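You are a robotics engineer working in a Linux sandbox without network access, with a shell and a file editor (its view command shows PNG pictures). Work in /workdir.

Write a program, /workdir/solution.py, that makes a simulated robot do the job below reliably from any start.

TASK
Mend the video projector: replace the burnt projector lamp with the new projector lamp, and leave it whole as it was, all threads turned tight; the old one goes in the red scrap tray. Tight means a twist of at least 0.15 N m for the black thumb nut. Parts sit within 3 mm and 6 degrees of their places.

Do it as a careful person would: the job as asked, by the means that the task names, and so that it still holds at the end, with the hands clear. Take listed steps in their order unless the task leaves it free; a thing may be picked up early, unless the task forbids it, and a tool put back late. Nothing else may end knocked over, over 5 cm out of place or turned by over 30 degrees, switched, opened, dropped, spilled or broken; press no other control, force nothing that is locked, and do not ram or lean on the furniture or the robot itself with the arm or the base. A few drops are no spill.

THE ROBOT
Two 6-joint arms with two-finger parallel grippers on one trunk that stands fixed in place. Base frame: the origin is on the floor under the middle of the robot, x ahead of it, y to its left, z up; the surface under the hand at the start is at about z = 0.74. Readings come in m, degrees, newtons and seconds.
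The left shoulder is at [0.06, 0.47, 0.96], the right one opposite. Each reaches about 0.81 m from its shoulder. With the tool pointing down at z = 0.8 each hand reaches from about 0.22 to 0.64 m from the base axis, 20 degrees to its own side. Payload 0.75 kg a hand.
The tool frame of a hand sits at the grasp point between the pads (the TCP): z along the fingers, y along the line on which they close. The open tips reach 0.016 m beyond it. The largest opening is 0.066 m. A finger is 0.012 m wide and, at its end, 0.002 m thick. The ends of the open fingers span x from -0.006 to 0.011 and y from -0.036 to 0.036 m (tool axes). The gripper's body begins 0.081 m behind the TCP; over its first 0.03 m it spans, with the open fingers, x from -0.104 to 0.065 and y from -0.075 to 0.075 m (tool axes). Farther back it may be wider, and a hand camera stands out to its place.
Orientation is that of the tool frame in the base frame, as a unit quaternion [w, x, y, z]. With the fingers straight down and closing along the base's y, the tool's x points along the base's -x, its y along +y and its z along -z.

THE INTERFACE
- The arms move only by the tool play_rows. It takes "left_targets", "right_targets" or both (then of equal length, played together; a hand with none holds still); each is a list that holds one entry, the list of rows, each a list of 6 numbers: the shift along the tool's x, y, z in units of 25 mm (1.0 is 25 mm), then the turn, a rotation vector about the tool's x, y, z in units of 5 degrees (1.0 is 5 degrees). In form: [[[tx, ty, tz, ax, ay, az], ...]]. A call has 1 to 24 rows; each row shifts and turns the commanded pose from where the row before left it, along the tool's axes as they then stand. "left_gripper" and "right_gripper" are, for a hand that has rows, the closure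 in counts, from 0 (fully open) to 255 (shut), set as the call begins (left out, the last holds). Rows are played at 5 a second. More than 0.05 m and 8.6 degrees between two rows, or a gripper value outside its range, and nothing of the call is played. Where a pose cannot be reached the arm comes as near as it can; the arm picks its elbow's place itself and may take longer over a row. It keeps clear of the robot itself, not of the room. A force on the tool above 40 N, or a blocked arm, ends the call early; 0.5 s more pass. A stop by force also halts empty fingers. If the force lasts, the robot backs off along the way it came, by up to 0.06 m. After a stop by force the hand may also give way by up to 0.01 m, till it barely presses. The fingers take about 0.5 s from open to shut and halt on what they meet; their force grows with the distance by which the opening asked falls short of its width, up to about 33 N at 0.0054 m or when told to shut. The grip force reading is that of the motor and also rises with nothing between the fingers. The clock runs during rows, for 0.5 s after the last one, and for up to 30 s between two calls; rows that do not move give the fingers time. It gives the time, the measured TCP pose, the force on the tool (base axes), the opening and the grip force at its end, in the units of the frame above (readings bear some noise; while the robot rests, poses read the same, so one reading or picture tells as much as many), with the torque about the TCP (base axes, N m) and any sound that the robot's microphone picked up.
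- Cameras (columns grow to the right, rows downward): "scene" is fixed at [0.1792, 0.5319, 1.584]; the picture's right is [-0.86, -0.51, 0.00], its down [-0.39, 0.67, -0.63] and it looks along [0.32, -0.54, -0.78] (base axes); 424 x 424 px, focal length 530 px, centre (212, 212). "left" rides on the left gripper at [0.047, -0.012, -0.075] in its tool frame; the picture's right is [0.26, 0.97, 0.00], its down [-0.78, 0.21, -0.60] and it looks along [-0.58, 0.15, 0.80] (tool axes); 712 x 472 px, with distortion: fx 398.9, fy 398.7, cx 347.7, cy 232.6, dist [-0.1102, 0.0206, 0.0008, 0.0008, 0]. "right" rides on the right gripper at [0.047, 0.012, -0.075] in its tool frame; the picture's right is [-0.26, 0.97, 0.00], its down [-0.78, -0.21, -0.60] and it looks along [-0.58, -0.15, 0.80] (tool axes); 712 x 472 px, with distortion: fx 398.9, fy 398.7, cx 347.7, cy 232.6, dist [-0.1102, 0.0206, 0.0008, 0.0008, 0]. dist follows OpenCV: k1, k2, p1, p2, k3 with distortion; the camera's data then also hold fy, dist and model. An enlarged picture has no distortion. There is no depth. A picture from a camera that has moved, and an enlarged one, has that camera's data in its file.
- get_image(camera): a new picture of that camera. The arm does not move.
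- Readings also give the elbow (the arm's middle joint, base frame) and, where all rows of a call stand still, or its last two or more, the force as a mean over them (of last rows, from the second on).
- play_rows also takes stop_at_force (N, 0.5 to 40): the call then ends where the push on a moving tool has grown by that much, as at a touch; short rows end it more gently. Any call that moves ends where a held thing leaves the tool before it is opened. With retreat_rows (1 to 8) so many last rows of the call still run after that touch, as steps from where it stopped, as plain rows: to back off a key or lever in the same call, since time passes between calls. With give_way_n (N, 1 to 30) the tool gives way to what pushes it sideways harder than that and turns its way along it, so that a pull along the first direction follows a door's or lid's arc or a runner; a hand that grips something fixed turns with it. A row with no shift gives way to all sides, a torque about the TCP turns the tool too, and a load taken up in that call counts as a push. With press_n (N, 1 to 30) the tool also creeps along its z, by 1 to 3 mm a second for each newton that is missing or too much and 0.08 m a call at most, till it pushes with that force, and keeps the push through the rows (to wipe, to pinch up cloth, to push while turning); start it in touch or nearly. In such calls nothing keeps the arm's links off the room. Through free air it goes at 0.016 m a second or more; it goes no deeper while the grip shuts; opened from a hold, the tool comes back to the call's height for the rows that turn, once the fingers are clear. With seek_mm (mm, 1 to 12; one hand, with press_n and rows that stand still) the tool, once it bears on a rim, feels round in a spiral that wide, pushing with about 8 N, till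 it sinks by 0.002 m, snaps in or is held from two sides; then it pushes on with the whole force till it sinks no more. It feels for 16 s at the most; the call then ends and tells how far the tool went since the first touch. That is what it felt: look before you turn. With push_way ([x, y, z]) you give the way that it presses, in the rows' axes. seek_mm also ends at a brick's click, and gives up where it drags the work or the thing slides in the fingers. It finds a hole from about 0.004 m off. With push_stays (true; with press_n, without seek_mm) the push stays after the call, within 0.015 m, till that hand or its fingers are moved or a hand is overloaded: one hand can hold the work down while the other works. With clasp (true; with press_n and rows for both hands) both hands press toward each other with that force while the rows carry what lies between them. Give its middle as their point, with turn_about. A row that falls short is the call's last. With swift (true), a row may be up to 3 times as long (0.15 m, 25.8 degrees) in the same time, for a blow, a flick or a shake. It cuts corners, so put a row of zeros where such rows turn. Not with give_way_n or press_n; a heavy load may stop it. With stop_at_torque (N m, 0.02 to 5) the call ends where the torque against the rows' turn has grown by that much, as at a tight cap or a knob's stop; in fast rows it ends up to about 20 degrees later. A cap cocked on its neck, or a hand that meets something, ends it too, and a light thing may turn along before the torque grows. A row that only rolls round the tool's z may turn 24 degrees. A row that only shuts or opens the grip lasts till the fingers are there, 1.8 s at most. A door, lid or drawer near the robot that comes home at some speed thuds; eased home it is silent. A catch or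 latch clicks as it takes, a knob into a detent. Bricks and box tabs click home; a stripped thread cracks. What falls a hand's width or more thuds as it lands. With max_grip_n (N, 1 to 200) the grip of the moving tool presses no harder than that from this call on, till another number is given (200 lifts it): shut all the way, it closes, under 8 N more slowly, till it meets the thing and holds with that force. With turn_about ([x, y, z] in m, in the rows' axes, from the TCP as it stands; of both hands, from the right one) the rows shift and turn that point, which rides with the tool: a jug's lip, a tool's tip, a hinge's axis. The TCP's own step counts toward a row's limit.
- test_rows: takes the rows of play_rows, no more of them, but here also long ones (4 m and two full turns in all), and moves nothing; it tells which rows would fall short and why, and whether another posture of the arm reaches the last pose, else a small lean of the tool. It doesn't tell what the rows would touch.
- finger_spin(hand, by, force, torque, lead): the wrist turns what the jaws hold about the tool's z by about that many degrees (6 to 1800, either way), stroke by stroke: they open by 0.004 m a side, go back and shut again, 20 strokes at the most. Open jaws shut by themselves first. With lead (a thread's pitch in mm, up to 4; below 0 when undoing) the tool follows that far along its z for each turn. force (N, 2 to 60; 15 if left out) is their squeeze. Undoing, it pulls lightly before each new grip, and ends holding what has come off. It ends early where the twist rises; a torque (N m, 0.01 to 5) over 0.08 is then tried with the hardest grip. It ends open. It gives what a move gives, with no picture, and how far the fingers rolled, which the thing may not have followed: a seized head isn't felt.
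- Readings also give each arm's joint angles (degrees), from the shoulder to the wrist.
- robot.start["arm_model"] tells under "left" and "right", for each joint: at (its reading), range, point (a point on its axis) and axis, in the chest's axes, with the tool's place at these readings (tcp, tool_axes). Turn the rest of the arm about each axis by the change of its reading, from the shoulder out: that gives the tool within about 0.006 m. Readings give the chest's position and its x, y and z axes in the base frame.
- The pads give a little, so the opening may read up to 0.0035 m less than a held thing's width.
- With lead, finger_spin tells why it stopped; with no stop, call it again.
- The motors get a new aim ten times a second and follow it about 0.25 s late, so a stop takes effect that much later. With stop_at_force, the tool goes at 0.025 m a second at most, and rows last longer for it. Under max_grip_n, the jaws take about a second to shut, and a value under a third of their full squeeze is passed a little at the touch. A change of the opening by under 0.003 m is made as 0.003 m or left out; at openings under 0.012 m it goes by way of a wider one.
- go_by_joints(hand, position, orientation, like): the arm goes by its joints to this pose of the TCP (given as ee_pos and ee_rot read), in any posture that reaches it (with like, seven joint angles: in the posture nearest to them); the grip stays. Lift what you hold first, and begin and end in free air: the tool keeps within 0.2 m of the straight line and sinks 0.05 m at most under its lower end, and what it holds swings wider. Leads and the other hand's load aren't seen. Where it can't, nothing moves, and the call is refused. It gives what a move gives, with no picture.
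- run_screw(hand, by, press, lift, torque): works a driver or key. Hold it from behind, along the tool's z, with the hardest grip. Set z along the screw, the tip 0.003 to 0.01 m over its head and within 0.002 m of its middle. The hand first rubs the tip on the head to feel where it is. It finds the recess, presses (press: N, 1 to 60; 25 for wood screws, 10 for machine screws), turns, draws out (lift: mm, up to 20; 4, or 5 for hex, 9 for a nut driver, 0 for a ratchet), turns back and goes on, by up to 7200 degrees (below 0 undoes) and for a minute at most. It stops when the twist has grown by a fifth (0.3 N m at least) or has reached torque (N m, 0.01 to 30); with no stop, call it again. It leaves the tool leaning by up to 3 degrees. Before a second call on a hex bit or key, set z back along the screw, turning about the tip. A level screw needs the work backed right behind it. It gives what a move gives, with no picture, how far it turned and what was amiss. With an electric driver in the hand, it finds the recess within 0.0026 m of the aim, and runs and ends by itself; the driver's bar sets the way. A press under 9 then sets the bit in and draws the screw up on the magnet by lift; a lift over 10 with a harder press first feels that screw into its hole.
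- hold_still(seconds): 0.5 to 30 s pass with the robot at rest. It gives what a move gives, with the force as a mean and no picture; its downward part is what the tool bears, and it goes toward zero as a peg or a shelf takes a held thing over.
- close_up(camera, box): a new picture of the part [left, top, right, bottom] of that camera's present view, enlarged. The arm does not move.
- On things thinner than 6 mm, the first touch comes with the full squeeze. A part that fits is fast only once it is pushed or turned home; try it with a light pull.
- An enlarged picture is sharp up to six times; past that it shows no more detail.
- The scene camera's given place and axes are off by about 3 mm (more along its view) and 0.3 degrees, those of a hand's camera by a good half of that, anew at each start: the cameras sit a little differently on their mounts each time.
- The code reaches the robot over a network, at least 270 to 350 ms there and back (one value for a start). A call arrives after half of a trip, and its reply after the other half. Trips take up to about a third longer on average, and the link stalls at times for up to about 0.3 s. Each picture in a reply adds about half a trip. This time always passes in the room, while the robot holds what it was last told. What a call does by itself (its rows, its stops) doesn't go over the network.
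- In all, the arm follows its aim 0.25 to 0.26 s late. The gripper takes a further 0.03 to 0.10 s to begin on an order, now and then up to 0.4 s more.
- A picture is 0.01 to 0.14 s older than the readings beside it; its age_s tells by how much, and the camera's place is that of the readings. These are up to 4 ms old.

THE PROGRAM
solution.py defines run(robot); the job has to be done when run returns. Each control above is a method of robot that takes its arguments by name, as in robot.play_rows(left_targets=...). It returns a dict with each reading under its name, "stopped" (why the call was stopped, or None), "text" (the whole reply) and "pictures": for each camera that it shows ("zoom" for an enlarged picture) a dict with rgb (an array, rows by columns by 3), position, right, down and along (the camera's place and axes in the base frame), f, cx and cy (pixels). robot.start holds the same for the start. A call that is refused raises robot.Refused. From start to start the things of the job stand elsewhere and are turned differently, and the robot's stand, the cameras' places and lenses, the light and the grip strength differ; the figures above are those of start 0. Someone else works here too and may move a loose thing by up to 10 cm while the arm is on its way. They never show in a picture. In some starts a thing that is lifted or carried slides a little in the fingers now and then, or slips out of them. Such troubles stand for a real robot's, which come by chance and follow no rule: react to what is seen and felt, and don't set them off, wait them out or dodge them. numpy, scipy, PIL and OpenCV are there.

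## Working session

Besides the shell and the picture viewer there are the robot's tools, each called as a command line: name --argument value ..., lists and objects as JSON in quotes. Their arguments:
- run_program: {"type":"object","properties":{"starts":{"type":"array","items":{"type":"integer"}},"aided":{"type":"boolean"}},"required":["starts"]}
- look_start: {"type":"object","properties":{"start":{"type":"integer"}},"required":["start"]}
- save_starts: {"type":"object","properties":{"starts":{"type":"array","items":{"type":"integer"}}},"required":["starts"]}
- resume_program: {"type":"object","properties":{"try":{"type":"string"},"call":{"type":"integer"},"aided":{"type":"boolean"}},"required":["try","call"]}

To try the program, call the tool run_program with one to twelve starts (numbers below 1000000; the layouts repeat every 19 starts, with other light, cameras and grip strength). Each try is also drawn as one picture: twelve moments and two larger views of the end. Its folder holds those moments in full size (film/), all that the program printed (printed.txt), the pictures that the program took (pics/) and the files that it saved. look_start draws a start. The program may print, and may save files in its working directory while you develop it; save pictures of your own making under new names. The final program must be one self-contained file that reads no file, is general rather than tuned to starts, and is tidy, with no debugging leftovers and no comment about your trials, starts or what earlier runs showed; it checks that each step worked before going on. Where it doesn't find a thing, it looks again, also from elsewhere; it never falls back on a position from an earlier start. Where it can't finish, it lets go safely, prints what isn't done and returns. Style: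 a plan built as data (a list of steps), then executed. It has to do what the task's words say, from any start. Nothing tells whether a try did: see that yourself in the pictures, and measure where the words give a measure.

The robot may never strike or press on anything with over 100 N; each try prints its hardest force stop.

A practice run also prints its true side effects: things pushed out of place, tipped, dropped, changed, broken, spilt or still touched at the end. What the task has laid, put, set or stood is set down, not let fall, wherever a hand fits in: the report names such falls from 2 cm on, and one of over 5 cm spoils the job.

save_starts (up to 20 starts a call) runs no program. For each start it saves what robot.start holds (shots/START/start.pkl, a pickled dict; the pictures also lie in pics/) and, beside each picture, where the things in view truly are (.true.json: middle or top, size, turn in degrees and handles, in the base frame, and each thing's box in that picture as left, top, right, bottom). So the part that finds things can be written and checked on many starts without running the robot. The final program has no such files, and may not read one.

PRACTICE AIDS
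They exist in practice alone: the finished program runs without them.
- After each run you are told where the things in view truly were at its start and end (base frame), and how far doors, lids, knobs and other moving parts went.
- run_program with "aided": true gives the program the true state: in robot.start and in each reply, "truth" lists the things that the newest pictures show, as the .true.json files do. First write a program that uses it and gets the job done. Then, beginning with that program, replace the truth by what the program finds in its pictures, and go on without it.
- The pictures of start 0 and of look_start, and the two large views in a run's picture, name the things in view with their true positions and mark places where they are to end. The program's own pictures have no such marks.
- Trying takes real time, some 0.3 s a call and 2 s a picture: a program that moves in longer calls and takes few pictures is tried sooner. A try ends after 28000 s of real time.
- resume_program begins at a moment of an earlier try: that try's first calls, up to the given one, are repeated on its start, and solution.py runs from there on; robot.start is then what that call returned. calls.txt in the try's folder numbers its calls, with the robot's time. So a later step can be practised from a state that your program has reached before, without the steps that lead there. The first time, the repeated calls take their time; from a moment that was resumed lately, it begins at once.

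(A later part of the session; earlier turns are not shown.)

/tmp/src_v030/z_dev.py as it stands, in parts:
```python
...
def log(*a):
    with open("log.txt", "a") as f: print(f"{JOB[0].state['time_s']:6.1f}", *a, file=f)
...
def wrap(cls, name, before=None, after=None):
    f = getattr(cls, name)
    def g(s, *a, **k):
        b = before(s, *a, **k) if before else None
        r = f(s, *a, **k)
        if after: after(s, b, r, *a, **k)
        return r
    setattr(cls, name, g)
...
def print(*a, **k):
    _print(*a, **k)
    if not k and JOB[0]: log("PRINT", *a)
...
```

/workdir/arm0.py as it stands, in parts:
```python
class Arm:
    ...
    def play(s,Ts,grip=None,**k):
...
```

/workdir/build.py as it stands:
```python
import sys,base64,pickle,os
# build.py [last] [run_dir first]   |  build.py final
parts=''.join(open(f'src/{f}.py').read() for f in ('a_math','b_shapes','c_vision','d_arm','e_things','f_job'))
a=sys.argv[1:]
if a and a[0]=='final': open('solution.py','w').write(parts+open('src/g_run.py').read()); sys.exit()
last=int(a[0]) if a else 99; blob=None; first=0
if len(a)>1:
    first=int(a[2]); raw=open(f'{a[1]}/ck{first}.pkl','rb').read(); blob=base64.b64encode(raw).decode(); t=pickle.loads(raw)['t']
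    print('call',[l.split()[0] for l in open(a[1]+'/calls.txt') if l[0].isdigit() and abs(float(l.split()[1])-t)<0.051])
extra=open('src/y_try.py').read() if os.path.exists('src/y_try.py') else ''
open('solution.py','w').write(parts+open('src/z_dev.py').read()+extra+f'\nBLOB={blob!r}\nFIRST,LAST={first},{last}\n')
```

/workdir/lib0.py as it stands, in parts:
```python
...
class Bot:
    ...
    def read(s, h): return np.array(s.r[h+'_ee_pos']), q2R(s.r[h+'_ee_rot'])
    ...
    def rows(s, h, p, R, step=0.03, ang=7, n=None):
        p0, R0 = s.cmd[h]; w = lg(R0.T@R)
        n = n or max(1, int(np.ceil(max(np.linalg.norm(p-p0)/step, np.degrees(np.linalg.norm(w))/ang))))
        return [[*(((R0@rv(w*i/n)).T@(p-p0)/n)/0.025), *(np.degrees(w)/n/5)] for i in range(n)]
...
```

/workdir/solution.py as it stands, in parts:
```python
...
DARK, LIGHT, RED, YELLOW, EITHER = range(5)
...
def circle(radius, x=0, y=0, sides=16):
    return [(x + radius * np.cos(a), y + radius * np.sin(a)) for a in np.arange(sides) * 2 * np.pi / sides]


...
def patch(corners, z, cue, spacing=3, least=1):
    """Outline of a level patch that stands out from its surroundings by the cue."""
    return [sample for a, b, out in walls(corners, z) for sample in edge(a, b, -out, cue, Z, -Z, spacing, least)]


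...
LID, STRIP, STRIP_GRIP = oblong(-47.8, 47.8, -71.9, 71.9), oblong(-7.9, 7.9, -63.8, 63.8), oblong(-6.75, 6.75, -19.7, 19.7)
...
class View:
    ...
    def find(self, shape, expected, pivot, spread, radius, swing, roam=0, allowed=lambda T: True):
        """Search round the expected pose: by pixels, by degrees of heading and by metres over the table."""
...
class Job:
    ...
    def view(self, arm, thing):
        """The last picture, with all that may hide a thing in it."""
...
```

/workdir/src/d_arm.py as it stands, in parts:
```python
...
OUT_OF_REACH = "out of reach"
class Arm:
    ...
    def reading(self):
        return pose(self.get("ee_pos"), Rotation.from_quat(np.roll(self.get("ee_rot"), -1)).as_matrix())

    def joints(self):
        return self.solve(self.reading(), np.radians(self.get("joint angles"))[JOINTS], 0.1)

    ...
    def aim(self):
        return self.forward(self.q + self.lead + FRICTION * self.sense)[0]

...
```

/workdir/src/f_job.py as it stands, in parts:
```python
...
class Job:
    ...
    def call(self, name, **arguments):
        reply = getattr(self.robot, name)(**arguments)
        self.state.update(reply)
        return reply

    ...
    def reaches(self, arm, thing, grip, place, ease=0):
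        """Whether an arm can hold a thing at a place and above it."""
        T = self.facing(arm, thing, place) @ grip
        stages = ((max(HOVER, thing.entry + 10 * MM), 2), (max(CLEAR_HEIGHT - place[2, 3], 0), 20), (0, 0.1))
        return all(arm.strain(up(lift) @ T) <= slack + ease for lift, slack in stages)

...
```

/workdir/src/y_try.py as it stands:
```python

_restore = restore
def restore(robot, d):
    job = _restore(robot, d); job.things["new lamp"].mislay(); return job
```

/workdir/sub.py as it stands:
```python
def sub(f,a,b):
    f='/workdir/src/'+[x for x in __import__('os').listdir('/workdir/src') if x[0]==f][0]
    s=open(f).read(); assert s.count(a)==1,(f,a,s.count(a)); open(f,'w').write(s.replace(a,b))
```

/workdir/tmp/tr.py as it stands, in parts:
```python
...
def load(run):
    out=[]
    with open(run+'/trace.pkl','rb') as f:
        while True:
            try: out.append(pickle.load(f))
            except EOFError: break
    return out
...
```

```bash
cd /workdir && cut -c1-230 runs/035_start349/log.txt | head -30; tail -22 runs/035_start349/trace.txt | cut -c1-200
```

```text
1179.3 ===== 8 fit ['new lamp']
1179.3   grip new lamp ('right', 0, 90)
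1179.3   grip new lamp ('right', 0, 90)
1183.6   !! play_rows None ["right hand out of reach, approached as far as the arm can: row 3 (row 3: the arm would meet the robot's body; short by 0.022 m and 0.0 degrees)"] 
1183.6 v101 sight r new lamp 0.89/159 0.00/0 0.24/48 0.21/40 0.25/51 0.25/44 0.33/65 0.00/0 0.00/0 OK err [0.6 4.5 0.4][ 1.0 -2.3  1.5] moved [5.6 9.3] -0.5
1183.6   grip new lamp ('right', 0, 90)
1186.2   !! play_rows None ["right hand out of reach, approached as far as the arm can: row 1 (row 1: the arm would meet the robot's body; short by 0.014 m and 2.0 degrees)"] 
1186.2 v102 sight r new lamp 0.89/158 0.00/0 0.31/63 0.24/42 0.29/60 0.33/55 0.27/38 0.00/0 0.00/0 OK err [0.6 4.5 0.4][ 1.0 -2.3  1.5] moved [ 0.1 -0.1] -0.0
1189.0   !! play_rows None ["right hand out of reach, approached as far as the arm can: row 1 (row 1: the arm would meet the robot's body; short by 0.009 m and 0.0 degrees)"] 
1189.0 v103 sight r new lamp 0.81/145 0.00/0 0.28/53 0.24/40 0.25/45 0.36/42 0.35/69 0.00/0 0.00/0 OK err [0.6 4.5 0.4][ 1.0 -2.3  1.5] moved [-0.6 -0.1] 0.1
1191.9   !! play_rows None ["right hand out of reach, approached as far as the arm can: row 3 (row 3: the arm would meet the robot's body; short by 0.008 m and 0.0 degrees)"] 
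1204.6   !! play_rows None ["right hand out of reach, approached as far as the arm can: row 15 (row 15: the arm would meet the robot's body; short by 0.003 m and 0.0 degrees)"] 
1204.6   settle False 4 [-6.4 -1.1 46.9][-1.8  0.6  2.3]
1205.7   !! play_rows None ["right hand out of reach, approached as far as the arm can: row 1 (row 1: the arm would meet the robot's body; short by 0.006 m and 1.0 degrees)"] 
1205.7   sink 1 [-6.4 -1.0 62.9][-1.8  0.6  2.3] F [-4.5, -8.2, 15.1]
1205.7 PRINT Trouble: the fingers don't get down at the new lamp.
1212.3   grip new lamp ('right', 0, 90)
1212.3   grip new lamp ('right', 0, 90)
1213.9   !! play_rows None ["right hand out of reach, approached as far as the arm can: row 3 (row 3: the arm would meet the robot's body; short by 0.004 m and 1.0 degrees)"] 
1213.9 v104 sight r new lamp 0.90/148 0.00/0 0.27/47 0.45/24 0.29/60 0.23/34 0.32/59 0.00/0 0.00/0 OK err [0.6 4.5 0.4][ 1.0 -2.3  1.5] moved [ 0.4 -0.0] -0.1
1216.3   !! play_rows None ["right hand out of reach, approached as far as the arm can: row 1 (row 1: the arm would meet the robot's body; short by 0.006 m and 2.0 degrees)"] 
1216.3 v105 sight r new lamp 0.83/163 0.00/0 0.43/87 0.28/48 0.30/51 0.46/87 0.29/49 0.00/0 0.00/0 OK err [0.6 4.5 0.4][ 1.0 -2.3  1.5] moved [-0.2  0.5] 0.2
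1219.0   !! play_rows None ["right hand out of reach, approached as far as the arm can: row 3 (row 3: the arm would meet the robot's body; short by 0.008 m and 2.0 degrees)"] 
1223.1   !! play_rows None ["right hand out of reach, approached as far as the arm can: row 16 (row 16: the arm would meet the robot's body; short by 0.003 m and 1.0 degrees)"] 
1223.1   settle False 2 [-2.7 -4.9 47.1][-7.1  0.5  6.5]
1224.2   !! play_rows None ["right hand out of reach, approached as far as the arm can: row 1 (row 1: the arm would meet the robot's body; short by 0.006 m and 1.0 degrees)"] 
1224.2   sink 1 [-2.7 -4.9 63.1][-7.1  0.5  6.5] F [-3.6, -6.8, 14.7]
1224.2 PRINT Trouble: the fingers don't get down at the new lamp.
1230.9   grip new lamp ('right', 0, 90)
1230.9   grip new lamp ('right', 0, 90)
1450.6 r steer<sink<straddle      n 7 z1002.2 off [ 5.4 -0.0 25.9][-0.6 -2.0 -2.1] aim-q  1.07  9.25 12.88 -5.81 -13.52 10.56 F [-1  0  2] w38.5 M-0.06
1452.9 r steer<sink<straddle      n 7 z1006.3 off [ 4.9  1.1 24.4][-0.2 -1.9 -2.6] aim-q  1.28  8.74 13.41 -4.80 -13.66  9.95 F [1 1 2] w38.5 M-0.11
1455.1 r steer<sink<straddle      n 7 z1011.4 off [ 1.4  2.1 24.9][ 0.3 -1.3 -3.0] aim-q  1.28  8.09 14.23 -4.27 -14.06  9.53 F [0 2 2] w38.5 M-0.06
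1457.4 r steer<sink<straddle      n 7 z1025.3 off [ 3.1  4.2 29.7][ 0.9 -1.6 -3.3] aim-q  1.49  7.12 15.54 -3.17 -14.39  9.80 F [0 0 2] w38.5 M-0.08
1459.6 r steer<sink<straddle      n 7 z1039.1 off [ 2.0  6.7 30.2][ 1.6 -1.5 -3.4] aim-q  1.65  5.49 16.87 -1.79 -14.46  9.71 F [1 3 0] w38.5 M-0.08
1462.1 r steer<sink<straddle      n 8 z1066.8 off [-0.9  9.1 41.9][ 3.1 -0.9 -3.5] aim-q  1.68  3.47 20.32 -0.12 -15.44 10.86 F [0 2 2] w38.5 M-0.07
1464.7 r steer<sink<straddle      n 8 z1107.2 off [ 0.2 14.0 49.9][ 4.0 -0.8 -3.3] aim-q  1.91 -1.97 28.23  3.71 -16.80 14.93 F [-1  3  0] w38.5 M-0.09
1466.0 r steer<sink<straddle      n10 z1154.4 off [0.0 0.0 0.0][-0.0  0.0 -0.0] aim-q  1.91 -3.07  8.94  3.71 -8.49  8.29 F [ 0 -4 -1] w38.5 M-0.03
1467.9 r fingers<back_off<attempt n 4 z1155.2 off [ 0.4 -0.1  0.8][ 0.2 -0.1 -0.2] aim-q  1.93 -4.54 12.02  4.81 -9.21  9.83 F [ 0 -2  0] w51.4 M-0.02
1470.0 r move<lift_to<rise        n 6 z1200.3 off [13.4 -4.2 -1.9][-5.2  3.2  3.5] aim-q  2.49 -3.90  8.77  1.68 -8.65  6.88 F [ 0 -2 -4] w51.4 M-0.01
1471.5 r fingers<rise<back_off    n 2 z1201.1 off [13.2 -4.7 -1.1][-5.0  3.1  3.7] aim-q  2.42 -3.40  7.97  1.66 -8.30  6.58 F [0 7 3] w66.1 M-0.07
1475.4 r move<go_over<travel      n16 z 873.4 off [-0.0  0.0  0.0][-0.0 -0.0 -0.0] aim-q -0.20 -3.44  8.94  4.81 -8.69  0.30 F [ 0 -1  6] w65.8 M0.12
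1478.3 r move<pick<bring          n13 z 867.9 off [-0.0  0.0  0.0][-0.0  0.0 -0.0] aim-q -0.20 -3.44  8.24  4.81 -8.49  0.30 F [ 0 -3  1] w37.4 M-0.02
1481.2 r move<settle<straddle     n13 z 864.1 off [-0.0  0.0  0.0][ 0.0 -0.0 -0.0] aim-q -0.20 -3.44  8.24  4.81 -8.49  0.30 F [ -4 -12  13] w36.7 M0.22
1483.3 r steer<settle<straddle    n26 z 864.2 off [-0.0  0.0 -0.0][-0.0 -0.0 -0.0] aim-q -0.20 -3.44  8.24  4.81 -8.69  0.30 F [-3 -8 13] w36.7 M0.21
1484.3 r steer<sink<straddle      n21 z 864.2 off [ 0.0  0.0 -0.0][-0.0  0.0 -0.0] aim-q -0.20 -3.44  8.94  4.81 -8.69  0.30 F [-5 -9 13] w36.7 M0.21
1486.2 r fingers<back_off<attempt n 4 z 867.8 off [4.2 0.4 3.6][ 0.2 -0.6 -0.2] aim-q  0.18 -3.22  9.08  5.42 -9.06  0.31 F [ -3 -12  19] w48.3 M0.35
1488.3 r move<lift_to<rise        n 6 z 903.7 off [ -6.3   8.9 -12.1][0.4 0.4 0.8] aim-q -0.53 -6.47  9.23  5.65 -7.19 -1.24 F [ 0  1 -4] w49.7 M-0.04
1489.7 r move<lift_to<rise        n 3 z 917.4 off [-2.9  6.0  1.6][ 1.7 -0.0 -0.5] aim-q -0.92 -6.81  9.20  5.75 -7.08 -1.76 F [ 1  0 -3] w49.7 M-0.06
1491.1 r fingers<rise<back_off    n 2 z 918.3 off [-3.7  7.1  2.5][ 1.7  0.2 -0.3] aim-q -0.94 -6.74  9.44  5.52 -7.05 -1.30 F [ 1  0 -4] w65.8 M-0.04
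1495.4 r move<go_over<withdraw    n17 z1035.8 off [-31.0  49.0  15.8][ 7.2 -9.1 -1.6] aim-q -9.74  5.50  1.55  2.42 -0.20 -10.97 F [ 0  0 -3] w65.8 M-0.07
1496.6 l move<go_over<withdraw    n 2 z1022.5 off [-3.3 -0.4  2.5][-1.6 -1.0  0.4] aim-q  0.60  0.15 -0.84 -1.05  0.51  0.93 F [-1 -1  0] w66.1 M-0.03
```

View /workdir/runs/035_start349/film.png

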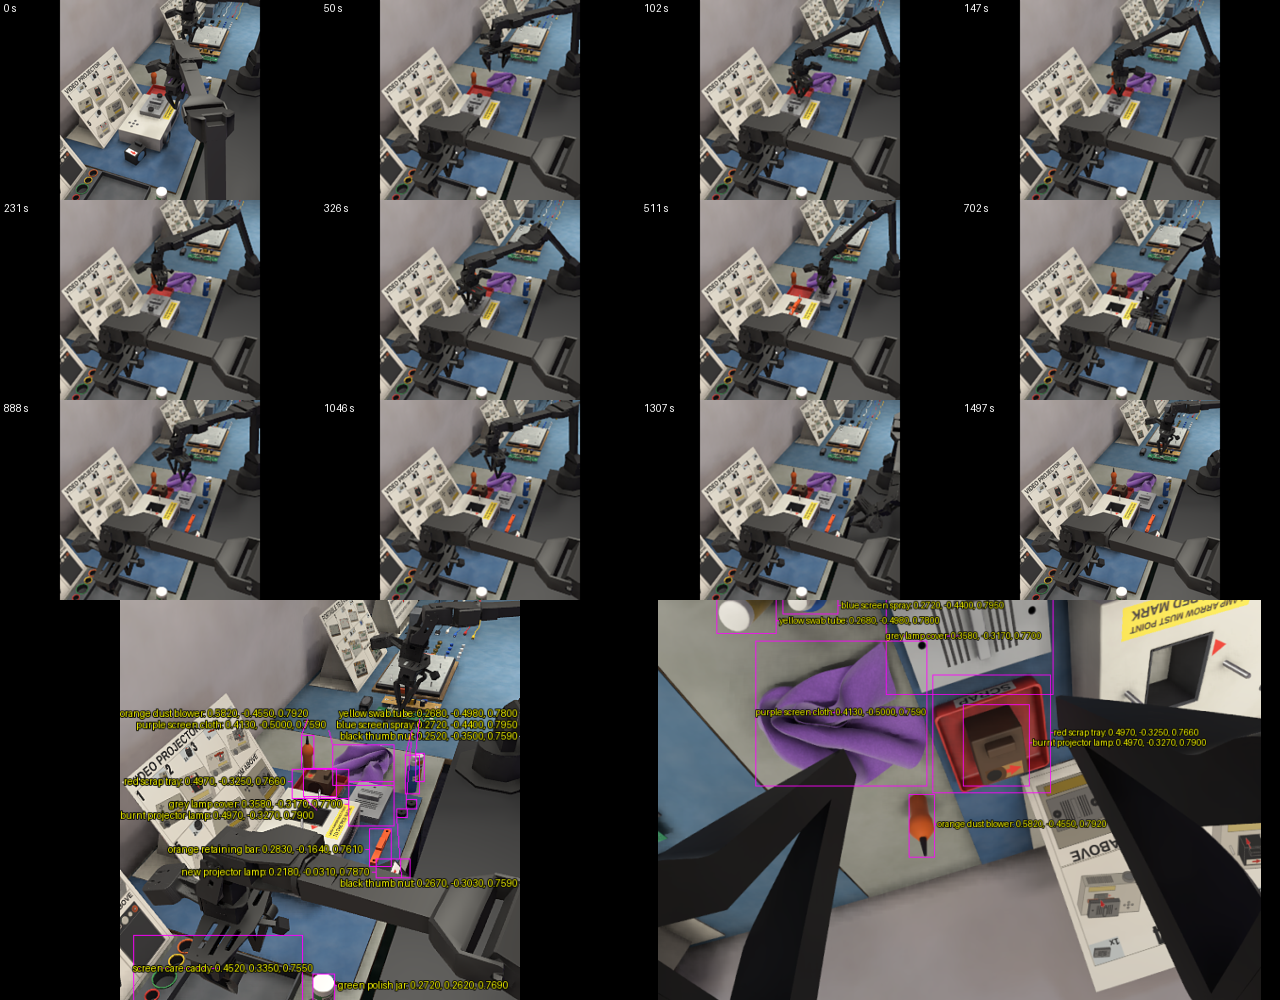

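```bash
cd /workdir && head -32 runs/035_start349/trace.txt | cut -c1-200; python3 - <<'EOF'
import pickle
for v in (101,102,103):
    d=pickle.load(open(f'/workdir/runs/035_start349/v{v}.pkl','rb'))
    print(v, d['state']['text'][:300])
EOF
```

```text
1182.1 r move<go_over<travel      n 9 z 910.5 off [-3.1 -0.6  7.5][0.6 0.2 0.3] aim-q -0.17  0.83 -0.60 -0.24 -0.37  0.56 F [ 1 -4  1] w66.1 M0.05
1183.6 r move<go_over<travel      n 4 z 875.8 off [0.0 0.0 0.0][-0.0  0.0 -0.0] aim-q  0.20 -0.38  0.40 -0.01 -0.16  0.30 F [-2 -3 10] w65.5 M0.22
1186.2 r move<go_over<travel      n 3 z 875.7 off [-0.0  0.0  0.0][-0.0  0.0  0.0] aim-q -0.20 -0.38 -0.30 -0.01 -0.16  0.30 F [-3 -4  8] w65.5 M0.17
1189.0 r move<pick<bring          n 9 z 870.2 off [-0.0  0.0  0.0][-0.0 -0.0 -0.0] aim-q -0.20 -0.38 -0.30 -0.01 -0.16  0.30 F [ 0 -2  2] w38.1 M0.11
1191.9 r move<settle<straddle     n 8 z 865.3 off [-0.0  0.0  0.0][-0.0  0.0 -0.0] aim-q -0.20 -0.38 -0.30 -0.01 -0.16  0.30 F [-5 -8 15] w37.1 M0.23
1196.3 r steer<settle<straddle    n18 z 865.2 off [-7.4 -5.6 41.1][-1.6  0.3  1.0] aim-q -1.09  5.48 -1.16 -2.55 -3.52  6.34 F [-4 -7 14] w37.1 M0.16
1200.8 r steer<settle<straddle    n18 z 865.2 off [-7.4 -5.5 41.1][-1.5  0.3  1.0] aim-q -1.97 11.34 -1.99 -5.11 -6.87 12.38 F [-3 -7 15] w37.1 M0.20
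1204.6 r steer<settle<straddle    n18 z 864.8 off [ 0.0  0.0 -0.0][ 0.0 -0.0  0.0] aim-q -1.97  9.14 -1.99 -5.11 -6.87  8.89 F [-4 -8 15] w37.1 M0.24
1205.7 r steer<sink<straddle      n 7 z 864.8 off [ 0.0  0.0 -0.0][ 0.0 -0.0 -0.0] aim-q -1.97  9.14 -1.29 -5.11 -6.87  8.89 F [-4 -8 15] w37.1 M0.22
1207.5 r fingers<back_off<attempt n 4 z 869.1 off [3.4 0.0 4.3][ 0.1 -0.6 -0.1] aim-q -1.71  9.50 -1.32 -4.52 -7.20  8.99 F [ -4 -11  21] w48.3 M0.40
1209.6 r move<lift_to<rise        n 6 z 907.5 off [ 0.2 13.8 -9.6][-6.4  0.1  6.1] aim-q -1.45  5.30  0.96 -4.52 -6.28  8.92 F [-1  0 -3] w50.0 M-0.07
1211.0 r move<lift_to<rise        n 2 z 916.4 off [ 0.7  0.7 -0.7][-6.6 -0.6  5.5] aim-q -1.41  5.06  1.11 -4.31 -6.31  8.18 F [ 0  0 -4] w50.0 M-0.08
1212.3 r fingers<rise<back_off    n 2 z 918.4 off [0.9 1.1 1.3][-6.6 -0.8  5.3] aim-q -1.43  5.03  1.50 -4.31 -6.79  8.36 F [ 0 -2 -2] w66.1 M-0.08
1213.9 r move<go_over<travel      n 5 z 875.1 off [-0.0  0.0  0.0][-0.0  0.0 -0.0] aim-q -1.45  6.40  1.66 -4.72 -6.48  0.30 F [-2  0 10] w65.5 M0.17
1216.3 r move<pick<bring          n 8 z 869.6 off [0.0 0.0 0.0][ 0.0 -0.0  0.0] aim-q -1.45  6.40  0.96 -4.72 -6.48  0.30 F [0 0 2] w38.1 M0.10
1219.0 r move<settle<straddle     n 8 z 864.9 off [0.0 0.0 0.0][-0.0 -0.0 -0.0] aim-q -1.45  6.40  0.96 -4.72 -6.48  0.30 F [-4 -6 14] w37.4 M0.20
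1223.1 r steer<settle<straddle    n17 z 864.8 off [ 0.0  0.0 -0.0][-0.0  0.0 -0.0] aim-q -1.45  6.40  0.96 -4.72 -6.48  0.30 F [-3 -8 15] w37.1 M0.20
1224.2 r steer<sink<straddle      n 7 z 864.8 off [0.0 0.0 0.0][-0.0 -0.0 -0.0] aim-q -1.45  6.40  1.66 -4.72 -6.48  0.30 F [-4 -7 15] w37.1 M0.19
1226.0 r fingers<back_off<attempt n 4 z 868.9 off [3.1 0.5 4.1][ 0.5 -0.6 -0.3] aim-q -1.23  6.69  1.69 -4.07 -6.77 -0.14 F [-3 -8 18] w48.6 M0.33
1228.0 r move<lift_to<rise        n 6 z 905.7 off [  1.9   2.5 -11.2][ 0.1  0.1 -0.3] aim-q -0.94  3.98  1.31 -3.61 -5.76 -1.44 F [ 1  0 -3] w50.0 M-0.04
1229.5 r move<lift_to<rise        n 3 z 917.1 off [ 0.8 -0.2  0.2][ 0.8 -0.3 -1.0] aim-q -0.92  3.84  1.41 -3.41 -6.05 -1.62 F [ 0  0 -4] w50.0 M-0.07
1230.9 r fingers<rise<back_off    n 2 z 917.9 off [ 0.6 -0.1  1.0][ 0.8 -0.3 -1.0] aim-q -0.95  3.91  1.48 -3.45 -6.15 -1.52 F [ 2 -1 -3] w66.1 M-0.01
1232.5 r move<go_over<travel      n 4 z 876.3 off [ 0.0 -0.0 -0.0][-0.0 -0.0 -0.0] aim-q  0.20  5.08  2.01 -3.81 -5.96  0.30 F [-2 -2  8] w65.5 M0.17
1235.4 r move<pick<bring          n 9 z 871.0 off [0.0 0.0 0.0][-0.0 -0.0 -0.0] aim-q -0.20  5.08  2.01 -3.81 -5.96  0.30 F [ 0 -1  2] w38.1 M0.08
1238.0 r move<settle<straddle     n 8 z 865.9 off [-0.0  0.0 -0.0][-0.0  0.0 -0.0] aim-q -0.20  5.08  1.31 -3.81 -5.96  0.30 F [-4 -2 10] w37.4 M0.15
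1239.1 r steer<settle<straddle    n18 z 865.8 off [ 0.0  0.0 -0.0][-0.0  0.0 -0.0] aim-q -0.20  5.08  2.01 -3.81 -5.96  0.30 F [-3 -5 12] w37.4 M0.16
1241.5 r steer<sink<straddle      n 8 z 866.0 off [-9.6  1.0  2.9][-0.7  1.3  1.7] aim-q -1.09  6.10  1.72 -5.09 -5.21  2.29 F [-6 -5 14] w37.4 M0.21
1243.1 r fingers<back_off<attempt n 4 z 870.2 off [ 3.4 -0.1  4.2][-0.2  0.1  0.1] aim-q  0.28  5.66  2.04 -3.94 -5.75  1.33 F [-1 -2 13] w48.6 M0.09
1245.2 r move<lift_to<rise        n 6 z 906.6 off [ -0.4   2.4 -11.6][-1.6  0.7  0.8] aim-q  0.48  3.00  1.96 -4.36 -5.05  0.99 F [ 0  2 -3] w50.4 M-0.02
1246.6 r move<lift_to<rise        n 3 z 918.4 off [0.7 0.6 0.2][-0.7 -0.4  0.8] aim-q  0.47  2.92  1.91 -3.91 -5.01  0.56 F [-1  0 -3] w50.4 M-0.07
1248.0 r fingers<rise<back_off    n 2 z 919.7 off [1.1 0.9 1.5][-0.7 -0.5  0.5] aim-q  0.51  2.87  2.25 -3.99 -5.37  0.58 F [ 1  0 -3] w66.1 M0.02
1249.7 r move<go_over<travel      n 4 z 876.3 off [0.0 0.0 0.0][-0.0  0.0 -0.0] aim-q -0.20  4.10  2.66 -4.56 -5.25  0.30 F [-3 -2 10] w65.5 M0.17
101 taken
102 taken
103 taken
```

```bash
cd /workdir && cat > tmp/e32.py <<'EOF'
from sub import sub
sub('d', '''OUT_OF_REACH = "out of reach"
''', '')
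sub('d', '''        for first in range(0, len(rows), 24):
            reply = self.bot.call("play_rows", **{f"{self.side}_targets": [rows[first:first + 24]]}, **options)
            if "now the measured" in reply["text"]:
                self.sent = self.reading()
            if reply["stopped"]:
                self.q, self.sense = self.joints(), np.zeros(6)
                return reply["stopped"]
            if OUT_OF_REACH in reply["text"]:
                self.q = self.joints()
                self.sent = self.aim()
                return OUT_OF_REACH
        return None
''', '''        for first in range(0, len(rows), 24):
            stopped = self.play(rows[first:first + 24], **options)
            if not stopped and "out of reach" in self.bot.state["text"]:
                stopped = self.play([[0] * 6] * 3, give_way_n=2) or "at the end of its reach"
            if stopped:
                self.q, self.sense = self.joints(), np.zeros(6)
                return stopped
        return None
''')
sub('d', '''    def send(self, aims,''', '''    def play(self, rows, **options):
        reply = self.bot.call("play_rows", **{f"{self.side}_targets": [rows]}, **options)
        if "now the measured" in reply["text"]:
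            self.sent = self.reading()
        return reply["stopped"]

    def send(self, aims,''')
sub('d', '''        """Move through free air, as far as the arm reaches."""''', '''        """Move through free air."""''')
sub('d', '''        if stopped not in (None, OUT_OF_REACH):''', '''        if stopped:''')
EOF
PYTHONPATH=. python3 tmp/e32.py && cat >> src/y_try.py <<'EOF'
wrap(Job, "call", after=lambda s, b, r, name, **k: "give_way_n" in k and log("GW", r["text"][:900].replace("\n", " | ")))
EOF
python3 build.py 9 tmp/r349 8
```

```text
call ['454']
```

resume_program --try "034_start349" --call 454

```text
start 349: the program ran to its end; ended at 1235 s after 32 calls; force stops 0; side effects: none; picture: runs/036_start349/film.png
truly, at the start (base frame, m): new projector lamp middle [0.439, 0.115, 0.786], turned -14.0 degrees; grey lamp cover middle [0.447, -0.135, 0.848], turned -90.0 degrees; black thumb nut middle [0.447, -0.079, 0.858], turned -90.0 degrees; black thumb nut middle [0.447, -0.191, 0.858], turned -90.0 degrees; red scrap tray top [0.497, -0.325, 0.756], turned 90.0 degrees; video projector middle [0.439, -0.08, 0.807], turned -90.0 degrees; green polish jar middle [0.272, 0.262, 0.769], turned -90.0 degrees; blue screen spray middle [0.272, -0.44, 0.795], turned -90.0 degrees; red scrap tray middle [0.497, -0.325, 0.766], turned -90.0 degrees; red screen brush middle [0.268, 0.322, 0.785], turned -90.0 degrees; yellow swab tube middle [0.268, -0.498, 0.78], turned -90.0 degrees; purple screen cloth middle [0.413, -0.5, 0.759], its own corners [[0.345, -0.41, 0.759], [0.418, -0.492, 0.741], [0.466, -0.546, 0.741], [0.441, -0.397, 0.74]], 24% lying open; blue job board middle [0.507, -0.09, 0.746], turned -90.0 degrees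; orange dust blower middle [0.582, -0.455, 0.792], turned -90.0 degrees; screen care caddy middle [0.452, 0.335, 0.755], turned -90.0 degrees
truly, at the end (base frame, m): new projector lamp middle [0.218, -0.031, 0.787], turned -90.0 degrees; orange retaining bar middle [0.283, -0.164, 0.761], turned -91.0 degrees; grey lamp cover middle [0.358, -0.317, 0.77], turned -91.0 degrees; black thumb nut middle [0.267, -0.303, 0.759], turned -14.0 degrees; black thumb nut middle [0.252, -0.35, 0.759], turned -19.0 degrees; burnt projector lamp middle [0.497, -0.327, 0.79], turned -91.0 degrees; green polish jar middle [0.272, 0.262, 0.769], turned -90.0 degrees; grey replacement remote middle [0.337, 0.555, 0.749], turned 2.0 degrees; blue screen spray middle [0.272, -0.44, 0.795], turned -90.0 degrees; screen care caddy middle [0.452, 0.335, 0.755], turned -90.0 degrees; yellow swab tube middle [0.268, -0.498, 0.78], turned -90.0 degrees; purple screen cloth middle [0.413, -0.5, 0.759], its own corners [[0.345, -0.41, 0.759], [0.418, -0.492, 0.741], [0.466, -0.546, 0.741], [0.441, -0.397, 0.74]], 24% lying open; red tape gun middle [0.411, 0.66, 0.769], turned 0.0 degrees; red scrap tray middle [0.497, -0.325, 0.766], turned -90.0 degrees; orange dust blower middle [0.582, -0.455, 0.792], turned -90.0 degrees; caddy leaflet middle [0.697, 0.44, 0.873], turned -90.0 degrees
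Trouble: the right arm was at the end of its reach.
Trouble: the right arm was at the end of its reach.
Trouble: the right arm was at the end of its reach.
Trouble: the right arm was at the end of its reach.
Trouble: the right arm was at the end of its reach.
Trouble: the right arm was at the end of its reach.
Not done 8 fit ['new lamp']
```

```bash
cd /workdir && cut -c1-700 runs/036_start349/log.txt | head -12; cat runs/036_start349/trace.txt | cut -c1-200
```

```text
1179.3 ===== 8 fit ['new lamp']
1179.3   grip new lamp ('right', 0, 90)
1179.3   grip new lamp ('right', 0, 90)
1183.6   !! play_rows None ["right hand out of reach, approached as far as the arm can: row 3 (row 3: the arm would meet the robot's body; short by 0.022 m and 0.0 degrees)"] 
1185.0 GW time_s: 1185.0 | left_ee_pos: [0.3259, 0.4195, 1.0222] | left_ee_rot: [0.014, -0.02, 1.0, -0.019] | left_force: [-0.4, 0.3, -0.5] | left_mean force: [-0.23, 0.06, 0.06] | left_moment: [-0.04, -0.04, 0.01] | left_grip_width: 0.0661 | left_grasp_force: 0.0 | left_joint angles: [9.4, -17.5, 0.0, 115.6, 1.8, 79.9, 11.4] | left_elbow: [0.0271, 0.4751, 1.2642] | right_ee_pos: [0.1811, -0.0365, 0.8755] | right_ee_rot: [0.284, -0.64, 0.645, -0.306] | right_force: [-0.7, -0.9, 6.3] | right_mean force: [-1.27, -1.36, 6.89] | right_moment: [-0.02, 0.21, -0.04] | right_grip_width: 0.0655 | right_grasp_force: 0.2 | right_joint angles: [94.0, 30.4, 0.0, 97.2, -53.1, 70.7, 31.5] | right_elbow: [0
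1185.0 PRINT Trouble: the right arm was at the end of its reach.
1185.0   grip new lamp ('right', 0, 90)
1185.0   grip new lamp ('right', 0, 90)
1186.6 v101 sight r new lamp 0.89/158 0.00/0 0.28/57 0.34/50 0.29/61 0.26/45 0.35/68 0.00/0 0.00/0 OK err [0.6 4.5 0.4][ 1.0 -2.3  1.5] moved [5.3 9.5] -0.4
1186.6   grip new lamp ('right', 0, 90)
1189.3 v102 sight r new lamp 0.88/128 0.00/0 0.27/50 0.28/51 0.36/47 0.29/56 0.30/53 0.00/0 0.00/0 OK err [0.6 4.5 0.4][ 1.0 -2.3  1.5] moved [ 0.2 -0.9] -0.5
1192.1   !! play_rows None ["right hand out of reach, approached as far as the arm can: row 3 (row 3: the arm would meet the robot's body; short by 0.004 m and 0.0 degrees)"] 
1182.1 r move<go_over<travel      n 9 z 910.4 off [-2.6 -0.6  7.4][0.8 0.1 0.0] aim-q -0.13  0.77 -0.56 -0.19 -0.41  0.23 F [ 1 -4  1] w66.1 M0.06
1185.0 r move<go_over<travel      n 4 z 875.9 off [ 0.0  0.0 -0.0][-0.0 -0.0 -0.0] aim-q  0.00 -0.93  0.05  0.09 -0.06  0.00 F [-1 -1  6] w65.5 M-0.00
1186.6 r move<go_over<travel      n 3 z 876.8 off [-2.9  1.1 38.6][ 1.2 -0.3  0.0] aim-q -0.69  4.40  0.28 -0.99 -2.94  3.18 F [-1 -1  3] w65.8 M0.08
1189.3 r move<go_over<travel      n 2 z 883.8 off [-4.4  1.5 37.0][ 0.8 -0.1  0.2] aim-q -0.81  4.02  0.28 -1.30 -2.90  3.72 F [ 0 -4  0] w66.1 M0.09
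1193.5 r move<pick<bring          n 5 z 870.2 off [0.0 0.0 0.0][-0.0 -0.0 -0.0] aim-q  0.00 -0.93  0.05  0.09 -0.06  0.00 F [ 0 -2  2] w38.1 M0.04
1195.4 r fingers<back_off<attempt n 4 z 911.4 off [-0.7 -0.9 41.2][-0.1  0.2 -0.1] aim-q -0.04  3.64  1.45 -1.80 -3.60  5.19 F [ 0  0 -2] w51.1 M-0.06
1197.4 r move<lift_to<rise        n 6 z 965.3 off [0.6 5.4 5.9][-3.5 -0.5  3.4] aim-q -0.01  2.81  2.63 -1.47 -3.96  5.48 F [ 0  1 -4] w51.1 M-0.05
1198.9 r fingers<rise<back_off    n 2 z 965.7 off [0.5 5.5 6.3][-3.3 -0.4  3.4] aim-q -0.01  2.88  2.62 -1.48 -3.89  5.38 F [ 0  2 -3] w66.1 M-0.05
1202.3 r move<go_over<travel      n 6 z 876.4 off [-0.0  0.0 -0.0][0.0 0.0 0.0] aim-q -0.04  3.64  1.45 -1.80 -3.60  0.00 F [0 0 6] w65.5 M-0.01
1204.0 r move<go_over<travel      n 3 z 876.9 off [-3.3 -1.5 31.4][-2.9  0.1  3.8] aim-q -0.62  8.82  0.13 -2.71 -4.94  7.79 F [ 0 -2  4] w65.8 M0.16
1208.2 r move<pick<bring          n 5 z 869.4 off [ 0.0  0.0 -0.0][-0.0 -0.0 -0.0] aim-q  0.00  3.64  1.45 -1.80 -3.60  0.00 F [ 0 -1  1] w37.8 M0.06
1210.0 r fingers<back_off<attempt n 4 z 911.7 off [-4.1 -1.9 42.3][-4.1 -0.8  2.8] aim-q -0.70  8.17  2.86 -3.43 -8.14  9.63 F [ 1  0 -3] w50.8 M-0.08
1212.3 r move<lift_to<rise        n 6 z 964.8 off [-0.6 12.0  5.1][-6.2 -1.1  6.6] aim-q -0.89  6.58  4.88 -2.44 -8.01  9.44 F [ 0  0 -3] w50.8 M-0.09
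1213.7 r fingers<rise<back_off    n 2 z 966.1 off [-0.7 13.4  6.4][-6.1 -1.1  6.9] aim-q -0.89  6.58  5.18 -2.43 -7.97  9.74 F [ 0 -1 -3] w65.8 M-0.11
1217.1 r move<go_over<travel      n 6 z 875.8 off [ 0.0  0.0 -0.0][-0.0  0.0 -0.0] aim-q  0.00  8.17  2.86 -3.43 -8.14  0.00 F [-3  0  5] w65.5 M0.06
1218.9 r move<go_over<travel      n 4 z 876.2 off [-11.4  -1.8  29.8][-7.3  0.7  8.6] aim-q -1.39 13.73  1.10 -5.25 -8.88 14.02 F [-2 -4  6] w65.5 M0.10
1222.9 r move<pick<bring          n 5 z 869.0 off [ 0.0  0.0 -0.0][ 0.0 -0.0  0.0] aim-q  0.00  8.17  2.86 -3.43 -8.14  0.00 F [ 0 -2  1] w38.5 M-0.05
1224.8 r fingers<back_off<attempt n 4 z 909.4 off [-7.6  3.1 40.4][-7.6 -0.1  8.4] aim-q -0.78 12.93  4.21 -5.51 -10.79 16.06 F [ 1  2 -4] w51.4 M-0.10
1227.0 r move<lift_to<rise        n 6 z 999.8 off [ 1.8 20.2 42.4][-8.5 -3.1  9.1] aim-q -0.91  7.91 11.68 -4.34 -12.65 17.85 F [ 1  2 -3] w51.4 M-0.03
1228.5 r fingers<rise<back_off    n 2 z1001.2 off [ 1.6 20.2 43.8][-8.2 -3.2  9.2] aim-q -0.95  8.13 11.59 -4.29 -12.54 17.82 F [ 0  4 -2] w66.1 M-0.01
1233.3 r move<go_over<withdraw    n20 z1085.0 off [19.1  1.9 65.0][-5.2  2.5  3.8] aim-q -2.88  2.79 21.22 -0.97 -24.40  1.63 F [0 0 0] w66.1 M0.03
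1234.6 l move<go_over<withdraw    n 2 z1022.5 off [-3.3 -0.4  2.5][-1.6 -1.0  0.4] aim-q  0.60  0.15 -0.84 -1.05  0.51  0.93 F [0 0 0] w66.1 M-0.01
```

```bash
cd /workdir && cat > tmp/e33.py <<'EOF'
from sub import sub
sub('d', '''            stopped = self.play(rows[first:first + 24], **options)
            if not stopped and "out of reach" in self.bot.state["text"]:
                stopped = self.play([[0] * 6] * 3, give_way_n=2) or "at the end of its reach"
            if stopped:
                self.q, self.sense = self.joints(), np.zeros(6)
                return stopped
''', '''            reply = self.bot.call("play_rows", **{f"{self.side}_targets": [rows[first:first + 24]]}, **options)
            short = "out of reach" in reply["text"]
            if short or "now the measured" in reply["text"]:
                self.sent = self.reading()
            if short or reply["stopped"]:
                self.q, self.sense, self.lead = self.joints(), np.zeros(6), self.lead * (not short)
                return reply["stopped"] or "at the end of its reach"
''')
sub('d', '''    def play(self, rows, **options):
        reply = self.bot.call("play_rows", **{f"{self.side}_targets": [rows]}, **options)
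        if "now the measured" in reply["text"]:
            self.sent = self.reading()
        return reply["stopped"]

''', '')
EOF
PYTHONPATH=. python3 tmp/e33.py && python3 build.py 9 tmp/r349 8
```

```text
call ['454']
```

resume_program --try "034_start349" --call 454

```text
start 349: the program ran to its end; ended at 1199 s after 11 calls; force stops 0; side effects: none; picture: runs/037_start349/film.png
truly, at the start (base frame, m): new projector lamp middle [0.439, 0.115, 0.786], turned -14.0 degrees; grey lamp cover middle [0.447, -0.135, 0.848], turned -90.0 degrees; black thumb nut middle [0.447, -0.079, 0.858], turned -90.0 degrees; black thumb nut middle [0.447, -0.191, 0.858], turned -90.0 degrees; red scrap tray top [0.497, -0.325, 0.756], turned 90.0 degrees; video projector middle [0.439, -0.08, 0.807], turned -90.0 degrees; green polish jar middle [0.272, 0.262, 0.769], turned -90.0 degrees; blue screen spray middle [0.272, -0.44, 0.795], turned -90.0 degrees; red scrap tray middle [0.497, -0.325, 0.766], turned -90.0 degrees; red screen brush middle [0.268, 0.322, 0.785], turned -90.0 degrees; yellow swab tube middle [0.268, -0.498, 0.78], turned -90.0 degrees; purple screen cloth middle [0.413, -0.5, 0.759], its own corners [[0.345, -0.41, 0.759], [0.418, -0.492, 0.741], [0.466, -0.546, 0.741], [0.441, -0.397, 0.74]], 24% lying open; blue job board middle [0.507, -0.09, 0.746], turned -90.0 degrees; orange dust blower middle [0.582, -0.455, 0.792], turned -90.0 degrees; screen care caddy middle [0.452, 0.335, 0.755], turned -90.0 degrees
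truly, at the end (base frame, m): new projector lamp middle [0.218, -0.031, 0.787], turned -90.0 degrees; orange retaining bar middle [0.283, -0.164, 0.761], turned -91.0 degrees; grey lamp cover middle [0.358, -0.317, 0.77], turned -91.0 degrees; black thumb nut middle [0.267, -0.303, 0.759], turned -14.0 degrees; black thumb nut middle [0.252, -0.35, 0.759], turned -19.0 degrees; burnt projector lamp middle [0.497, -0.327, 0.79], turned -91.0 degrees; blue screen spray middle [0.272, -0.44, 0.795], turned -90.0 degrees; yellow swab tube middle [0.268, -0.498, 0.78], turned -90.0 degrees; purple screen cloth middle [0.413, -0.5, 0.759], its own corners [[0.345, -0.41, 0.759], [0.418, -0.492, 0.741], [0.466, -0.546, 0.741], [0.441, -0.397, 0.74]], 24% lying open; green polish jar middle [0.272, 0.262, 0.769], turned -90.0 degrees; grey replacement remote middle [0.337, 0.555, 0.749], turned 2.0 degrees; screen care caddy middle [0.452, 0.335, 0.755], turned -90.0 degrees; red scrap tray middle [0.497, -0.325, 0.766], turned -90.0 degrees; orange dust blower middle [0.582, -0.455, 0.792], turned -90.0 degrees; red tape gun middle [0.411, 0.66, 0.769], turned 0.0 degrees; caddy leaflet middle [0.697, 0.44, 0.873], turned -90.0 degrees
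Trouble: the right arm was at the end of its reach.
Trouble: the right arm was at the end of its reach.
Trouble: the right arm was at the end of its reach.
Trouble: the right arm was at the end of its reach.
Trouble: the right arm was at the end of its reach.
Trouble: the right arm was at the end of its reach.
Not done 8 fit ['new lamp']
```

```bash
cd /workdir && cut -c1-260 runs/037_start349/log.txt | head -32; cat runs/037_start349/trace.txt | cut -c1-200
```

```text
1179.3 ===== 8 fit ['new lamp']
1179.3   grip new lamp ('right', 0, 90)
1179.3   grip new lamp ('right', 0, 90)
1183.6   !! play_rows None ["right hand out of reach, approached as far as the arm can: row 3 (row 3: the arm would meet the robot's body; short by 0.022 m and 0.0 degrees)"] 
1183.6 PRINT Trouble: the right arm was at the end of its reach.
1183.6   grip new lamp ('right', 0, 90)
1183.6   grip new lamp ('right', 0, 90)
1184.8   !! play_rows None ["right hand out of reach, approached as far as the arm can: row 1 (row 1: the arm would meet the robot's body; short by 0.023 m and 1.0 degrees)"] 
1184.8 PRINT Trouble: the right arm was at the end of its reach.
1184.8   grip new lamp ('right', 0, 90)
1184.8   grip new lamp ('right', 0, 90)
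1186.0   !! play_rows None ["right hand out of reach, approached as far as the arm can: row 1 (row 1: the arm would meet the robot's body; short by 0.022 m and 1.0 degrees)"] 
1186.0 PRINT Trouble: the right arm was at the end of its reach.
1186.0   grip new lamp ('right', 0, 90)
1186.0   grip new lamp ('right', 0, 90)
1187.2   !! play_rows None ["right hand out of reach, approached as far as the arm can: row 1 (row 1: the arm would meet the robot's body; short by 0.023 m and 1.0 degrees)"] 
1187.2 PRINT Trouble: the right arm was at the end of its reach.
1187.2   grip new lamp ('right', 0, 90)
1187.2   grip new lamp ('right', 0, 90)
1188.4   !! play_rows None ["right hand out of reach, approached as far as the arm can: row 1 (row 1: the arm would meet the robot's body; short by 0.024 m and 1.0 degrees)"] 
1188.4 PRINT Trouble: the right arm was at the end of its reach.
1188.4   grip new lamp ('right', 0, 90)
1188.4   grip new lamp ('right', 0, 90)
1189.6   !! play_rows None ["right hand out of reach, approached as far as the arm can: row 1 (row 1: the arm would meet the robot's body; short by 0.023 m and 1.0 degrees)"] 
1189.6 PRINT Trouble: the right arm was at the end of its reach.
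1198.8 PRINT Not done 8 fit ['new lamp']
1182.1 r move<go_over<travel      n 9 z 910.5 off [-3.1 -0.6  7.5][0.6 0.2 0.3] aim-q -0.17  0.83 -0.60 -0.24 -0.37  0.56 F [ 1 -4  1] w66.1 M0.05
1183.6 r move<go_over<travel      n 4 z 875.8 off [0.0 0.0 0.0][-0.0  0.0 -0.0] aim-q  0.00  0.00  0.00  0.00  0.00  0.00 F [-2 -3 10] w65.5 M0.22
1184.8 r move<go_over<travel      n 3 z 875.7 off [0.0 0.0 0.0][-0.0 -0.0 -0.0] aim-q  0.00  0.00  0.00  0.00  0.00  0.00 F [-3 -3 10] w65.5 M0.19
1186.0 r move<go_over<travel      n 3 z 875.7 off [0.0 0.0 0.0][-0.0 -0.0 -0.0] aim-q  0.00  0.00  0.00  0.00  0.00  0.00 F [-2 -3 10] w65.5 M0.17
1187.2 r move<go_over<travel      n 3 z 875.7 off [0.0 0.0 0.0][-0.0 -0.0 -0.0] aim-q  0.00  0.00  0.00  0.00  0.00  0.00 F [-2 -3 10] w65.5 M0.16
1188.4 r move<go_over<travel      n 3 z 875.7 off [0.0 0.0 0.0][-0.0 -0.0 -0.0] aim-q  0.00  0.00  0.00  0.00  0.00  0.00 F [-2 -4 10] w65.1 M0.20
1189.6 r move<go_over<travel      n 3 z 875.7 off [0.0 0.0 0.0][ 0.0 -0.0  0.0] aim-q  0.00  0.00  0.00  0.00  0.00  0.00 F [-2 -4 10] w65.1 M0.20
1191.5 r move<lift_to<go_over     n 5 z 893.7 off [ -0.6  -2.3 -12.3][-0.8  0.6 -0.2] aim-q  0.09 -1.71 -0.81 -0.34  0.80 -0.90 F [ 0  0 -3] w66.1 M-0.04
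1192.9 r move<lift_to<go_over     n 3 z 905.2 off [ 0.2 -0.8 -0.8][ 0.4 -0.2 -0.3] aim-q  0.04 -1.69 -1.15 -0.06  0.92 -1.13 F [-1  0 -3] w66.1 M-0.02
1197.5 r move<go_over<withdraw    n19 z1013.4 off [-7.5 -2.2 -6.6][ 0.3  0.7 -0.3] aim-q  0.32  0.25 -2.91 -0.79  1.45 -0.08 F [-4  1 -2] w66.1 M-0.07
1198.8 l move<go_over<withdraw    n 2 z1022.5 off [-3.3 -0.4  2.5][-1.6 -1.0  0.4] aim-q  0.60  0.15 -0.84 -1.05  0.51  0.93 F [ 0 -1  0] w66.1 M0.00
```

```bash
cd /workdir && rm src/y_try.py && python3 build.py final && python3 -m pyflakes solution.py 2>&1 | head; awk 'length>128 {print FILENAME": "FNR": "length}' solution.py; wc solution.py; python3 -c "import ast;ast.parse(open('solution.py').read())" && cat tmp/sheet.py
```

```text
python3.13: No module named pyflakes
solution.py: 194: 131
solution.py: 1192: 130
 1325  8381 65314 solution.py
import sys,glob,json,cv2,numpy as np,os
run=sys.argv[1]; rows=[]
for d in sorted(glob.glob(f'runs/{run}_start*')):
    fs=sorted(glob.glob(d+'/pics/*_right.png')+glob.glob(d+'/pics/*_left.png'),key=lambda f:int(os.path.basename(f).split('_')[0]))
    best=None
    n=len(fs)
    for i,f in enumerate(fs):
        if not 0.5*n<i<0.8*n: continue
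        im=cv2.imread(f); h=cv2.cvtColor(im,cv2.COLOR_BGR2HSV)
        orange=((h[...,0]>5)&(h[...,0]<20)&(h[...,1]>140)&(h[...,2]>90))
        yellow=((h[...,0]>22)&(h[...,0]<35)&(h[...,1]>120)&(h[...,2]>90)).sum()
        white=((h[...,1]<50)&(h[...,2]>130)).sum()
        if orange[100:400,200:520].sum()>2500 and white>40000: best=(i,f)
    cand=[fs[best[0]] if best else fs[int(.6*n)], fs[-1]]
    # last picture in which the bar shows over the projector, and the last of all
    tiles=[]
    for f in cand:
        im=cv2.resize(cv2.imread(f),(320,212),interpolation=cv2.INTER_AREA); cv2.putText(im,d[-3:]+' '+os.path.basename(f)[:-4],(4,14),0,0.45,(0,255,0),1); tiles.append(im)
    rows.append(np.hstack(tiles))
if len(rows)%2: rows.append(rows[0]*0)
cv2.imwrite('tmp/sheet.png',np.vstack([np.hstack(rows[i:i+2]) for i in range(0,len(rows),2)]))
```

```bash
cd /workdir && sed -n '194p;1192p' solution.py && python3 - <<'EOF'
import ast,re
src=open('/workdir/solution.py').read(); t=ast.parse(src)
names=[]
for n in ast.walk(t):
    if isinstance(n,(ast.FunctionDef,ast.ClassDef)): names.append(n.name)
for n in t.body:
    if isinstance(n,ast.Assign):
        for x in ast.walk(n.targets[0]):
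            if isinstance(x,ast.Name): names.append(x.id)
for n in ast.walk(t):
    if isinstance(n,ast.Attribute) and isinstance(n.ctx,ast.Store): names.append(n.attr)
print([n for n in set(names) if len(re.findall(r'\b'+n+r'\b',src))<2])
EOF
```

```text
    [prism(STRIP, 0, 8.6, YELLOW), patch(STRIP_GRIP, 17, EITHER), *(patch(circle(3.7, 0, y), 8.6, EITHER) for y in (-STUD, STUD))],
        T, share, _ = max((view.find(whole, ahead, ahead, (100, 100, 1, 0.3, 0.3, 30), 40, 36, 0.2) for view in views), key=merit)
['run']
```

```bash
cd /workdir && cat > tmp/e34.py <<'EOF'
from sub import sub
sub('b', '''patch(STRIP_GRIP, 17, EITHER), *(patch(circle(3.7''', '''patch(STRIP_GRIP, 17, EITHER),
     *(patch(circle(3.7''')
sub('f', '''        T, share, _ = max((view.find(whole, ahead, ahead, (100, 100, 1, 0.3, 0.3, 30), 40, 36, 0.2) for view in views), key=merit)
''', '''        fits = (view.find(whole, ahead, ahead, (100, 100, 1, 0.3, 0.3, 30), 40, 36, 0.2) for view in views)
        T, share, _ = max(fits, key=merit)
''')
EOF
PYTHONPATH=. python3 tmp/e34.py && python3 build.py final && cp solution.py tmp/final_v038.py && rm -rf /tmp/src_v038 && cp -r src /tmp/src_v038 && python3 -c "import solution"
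```

```text
(no output)
```

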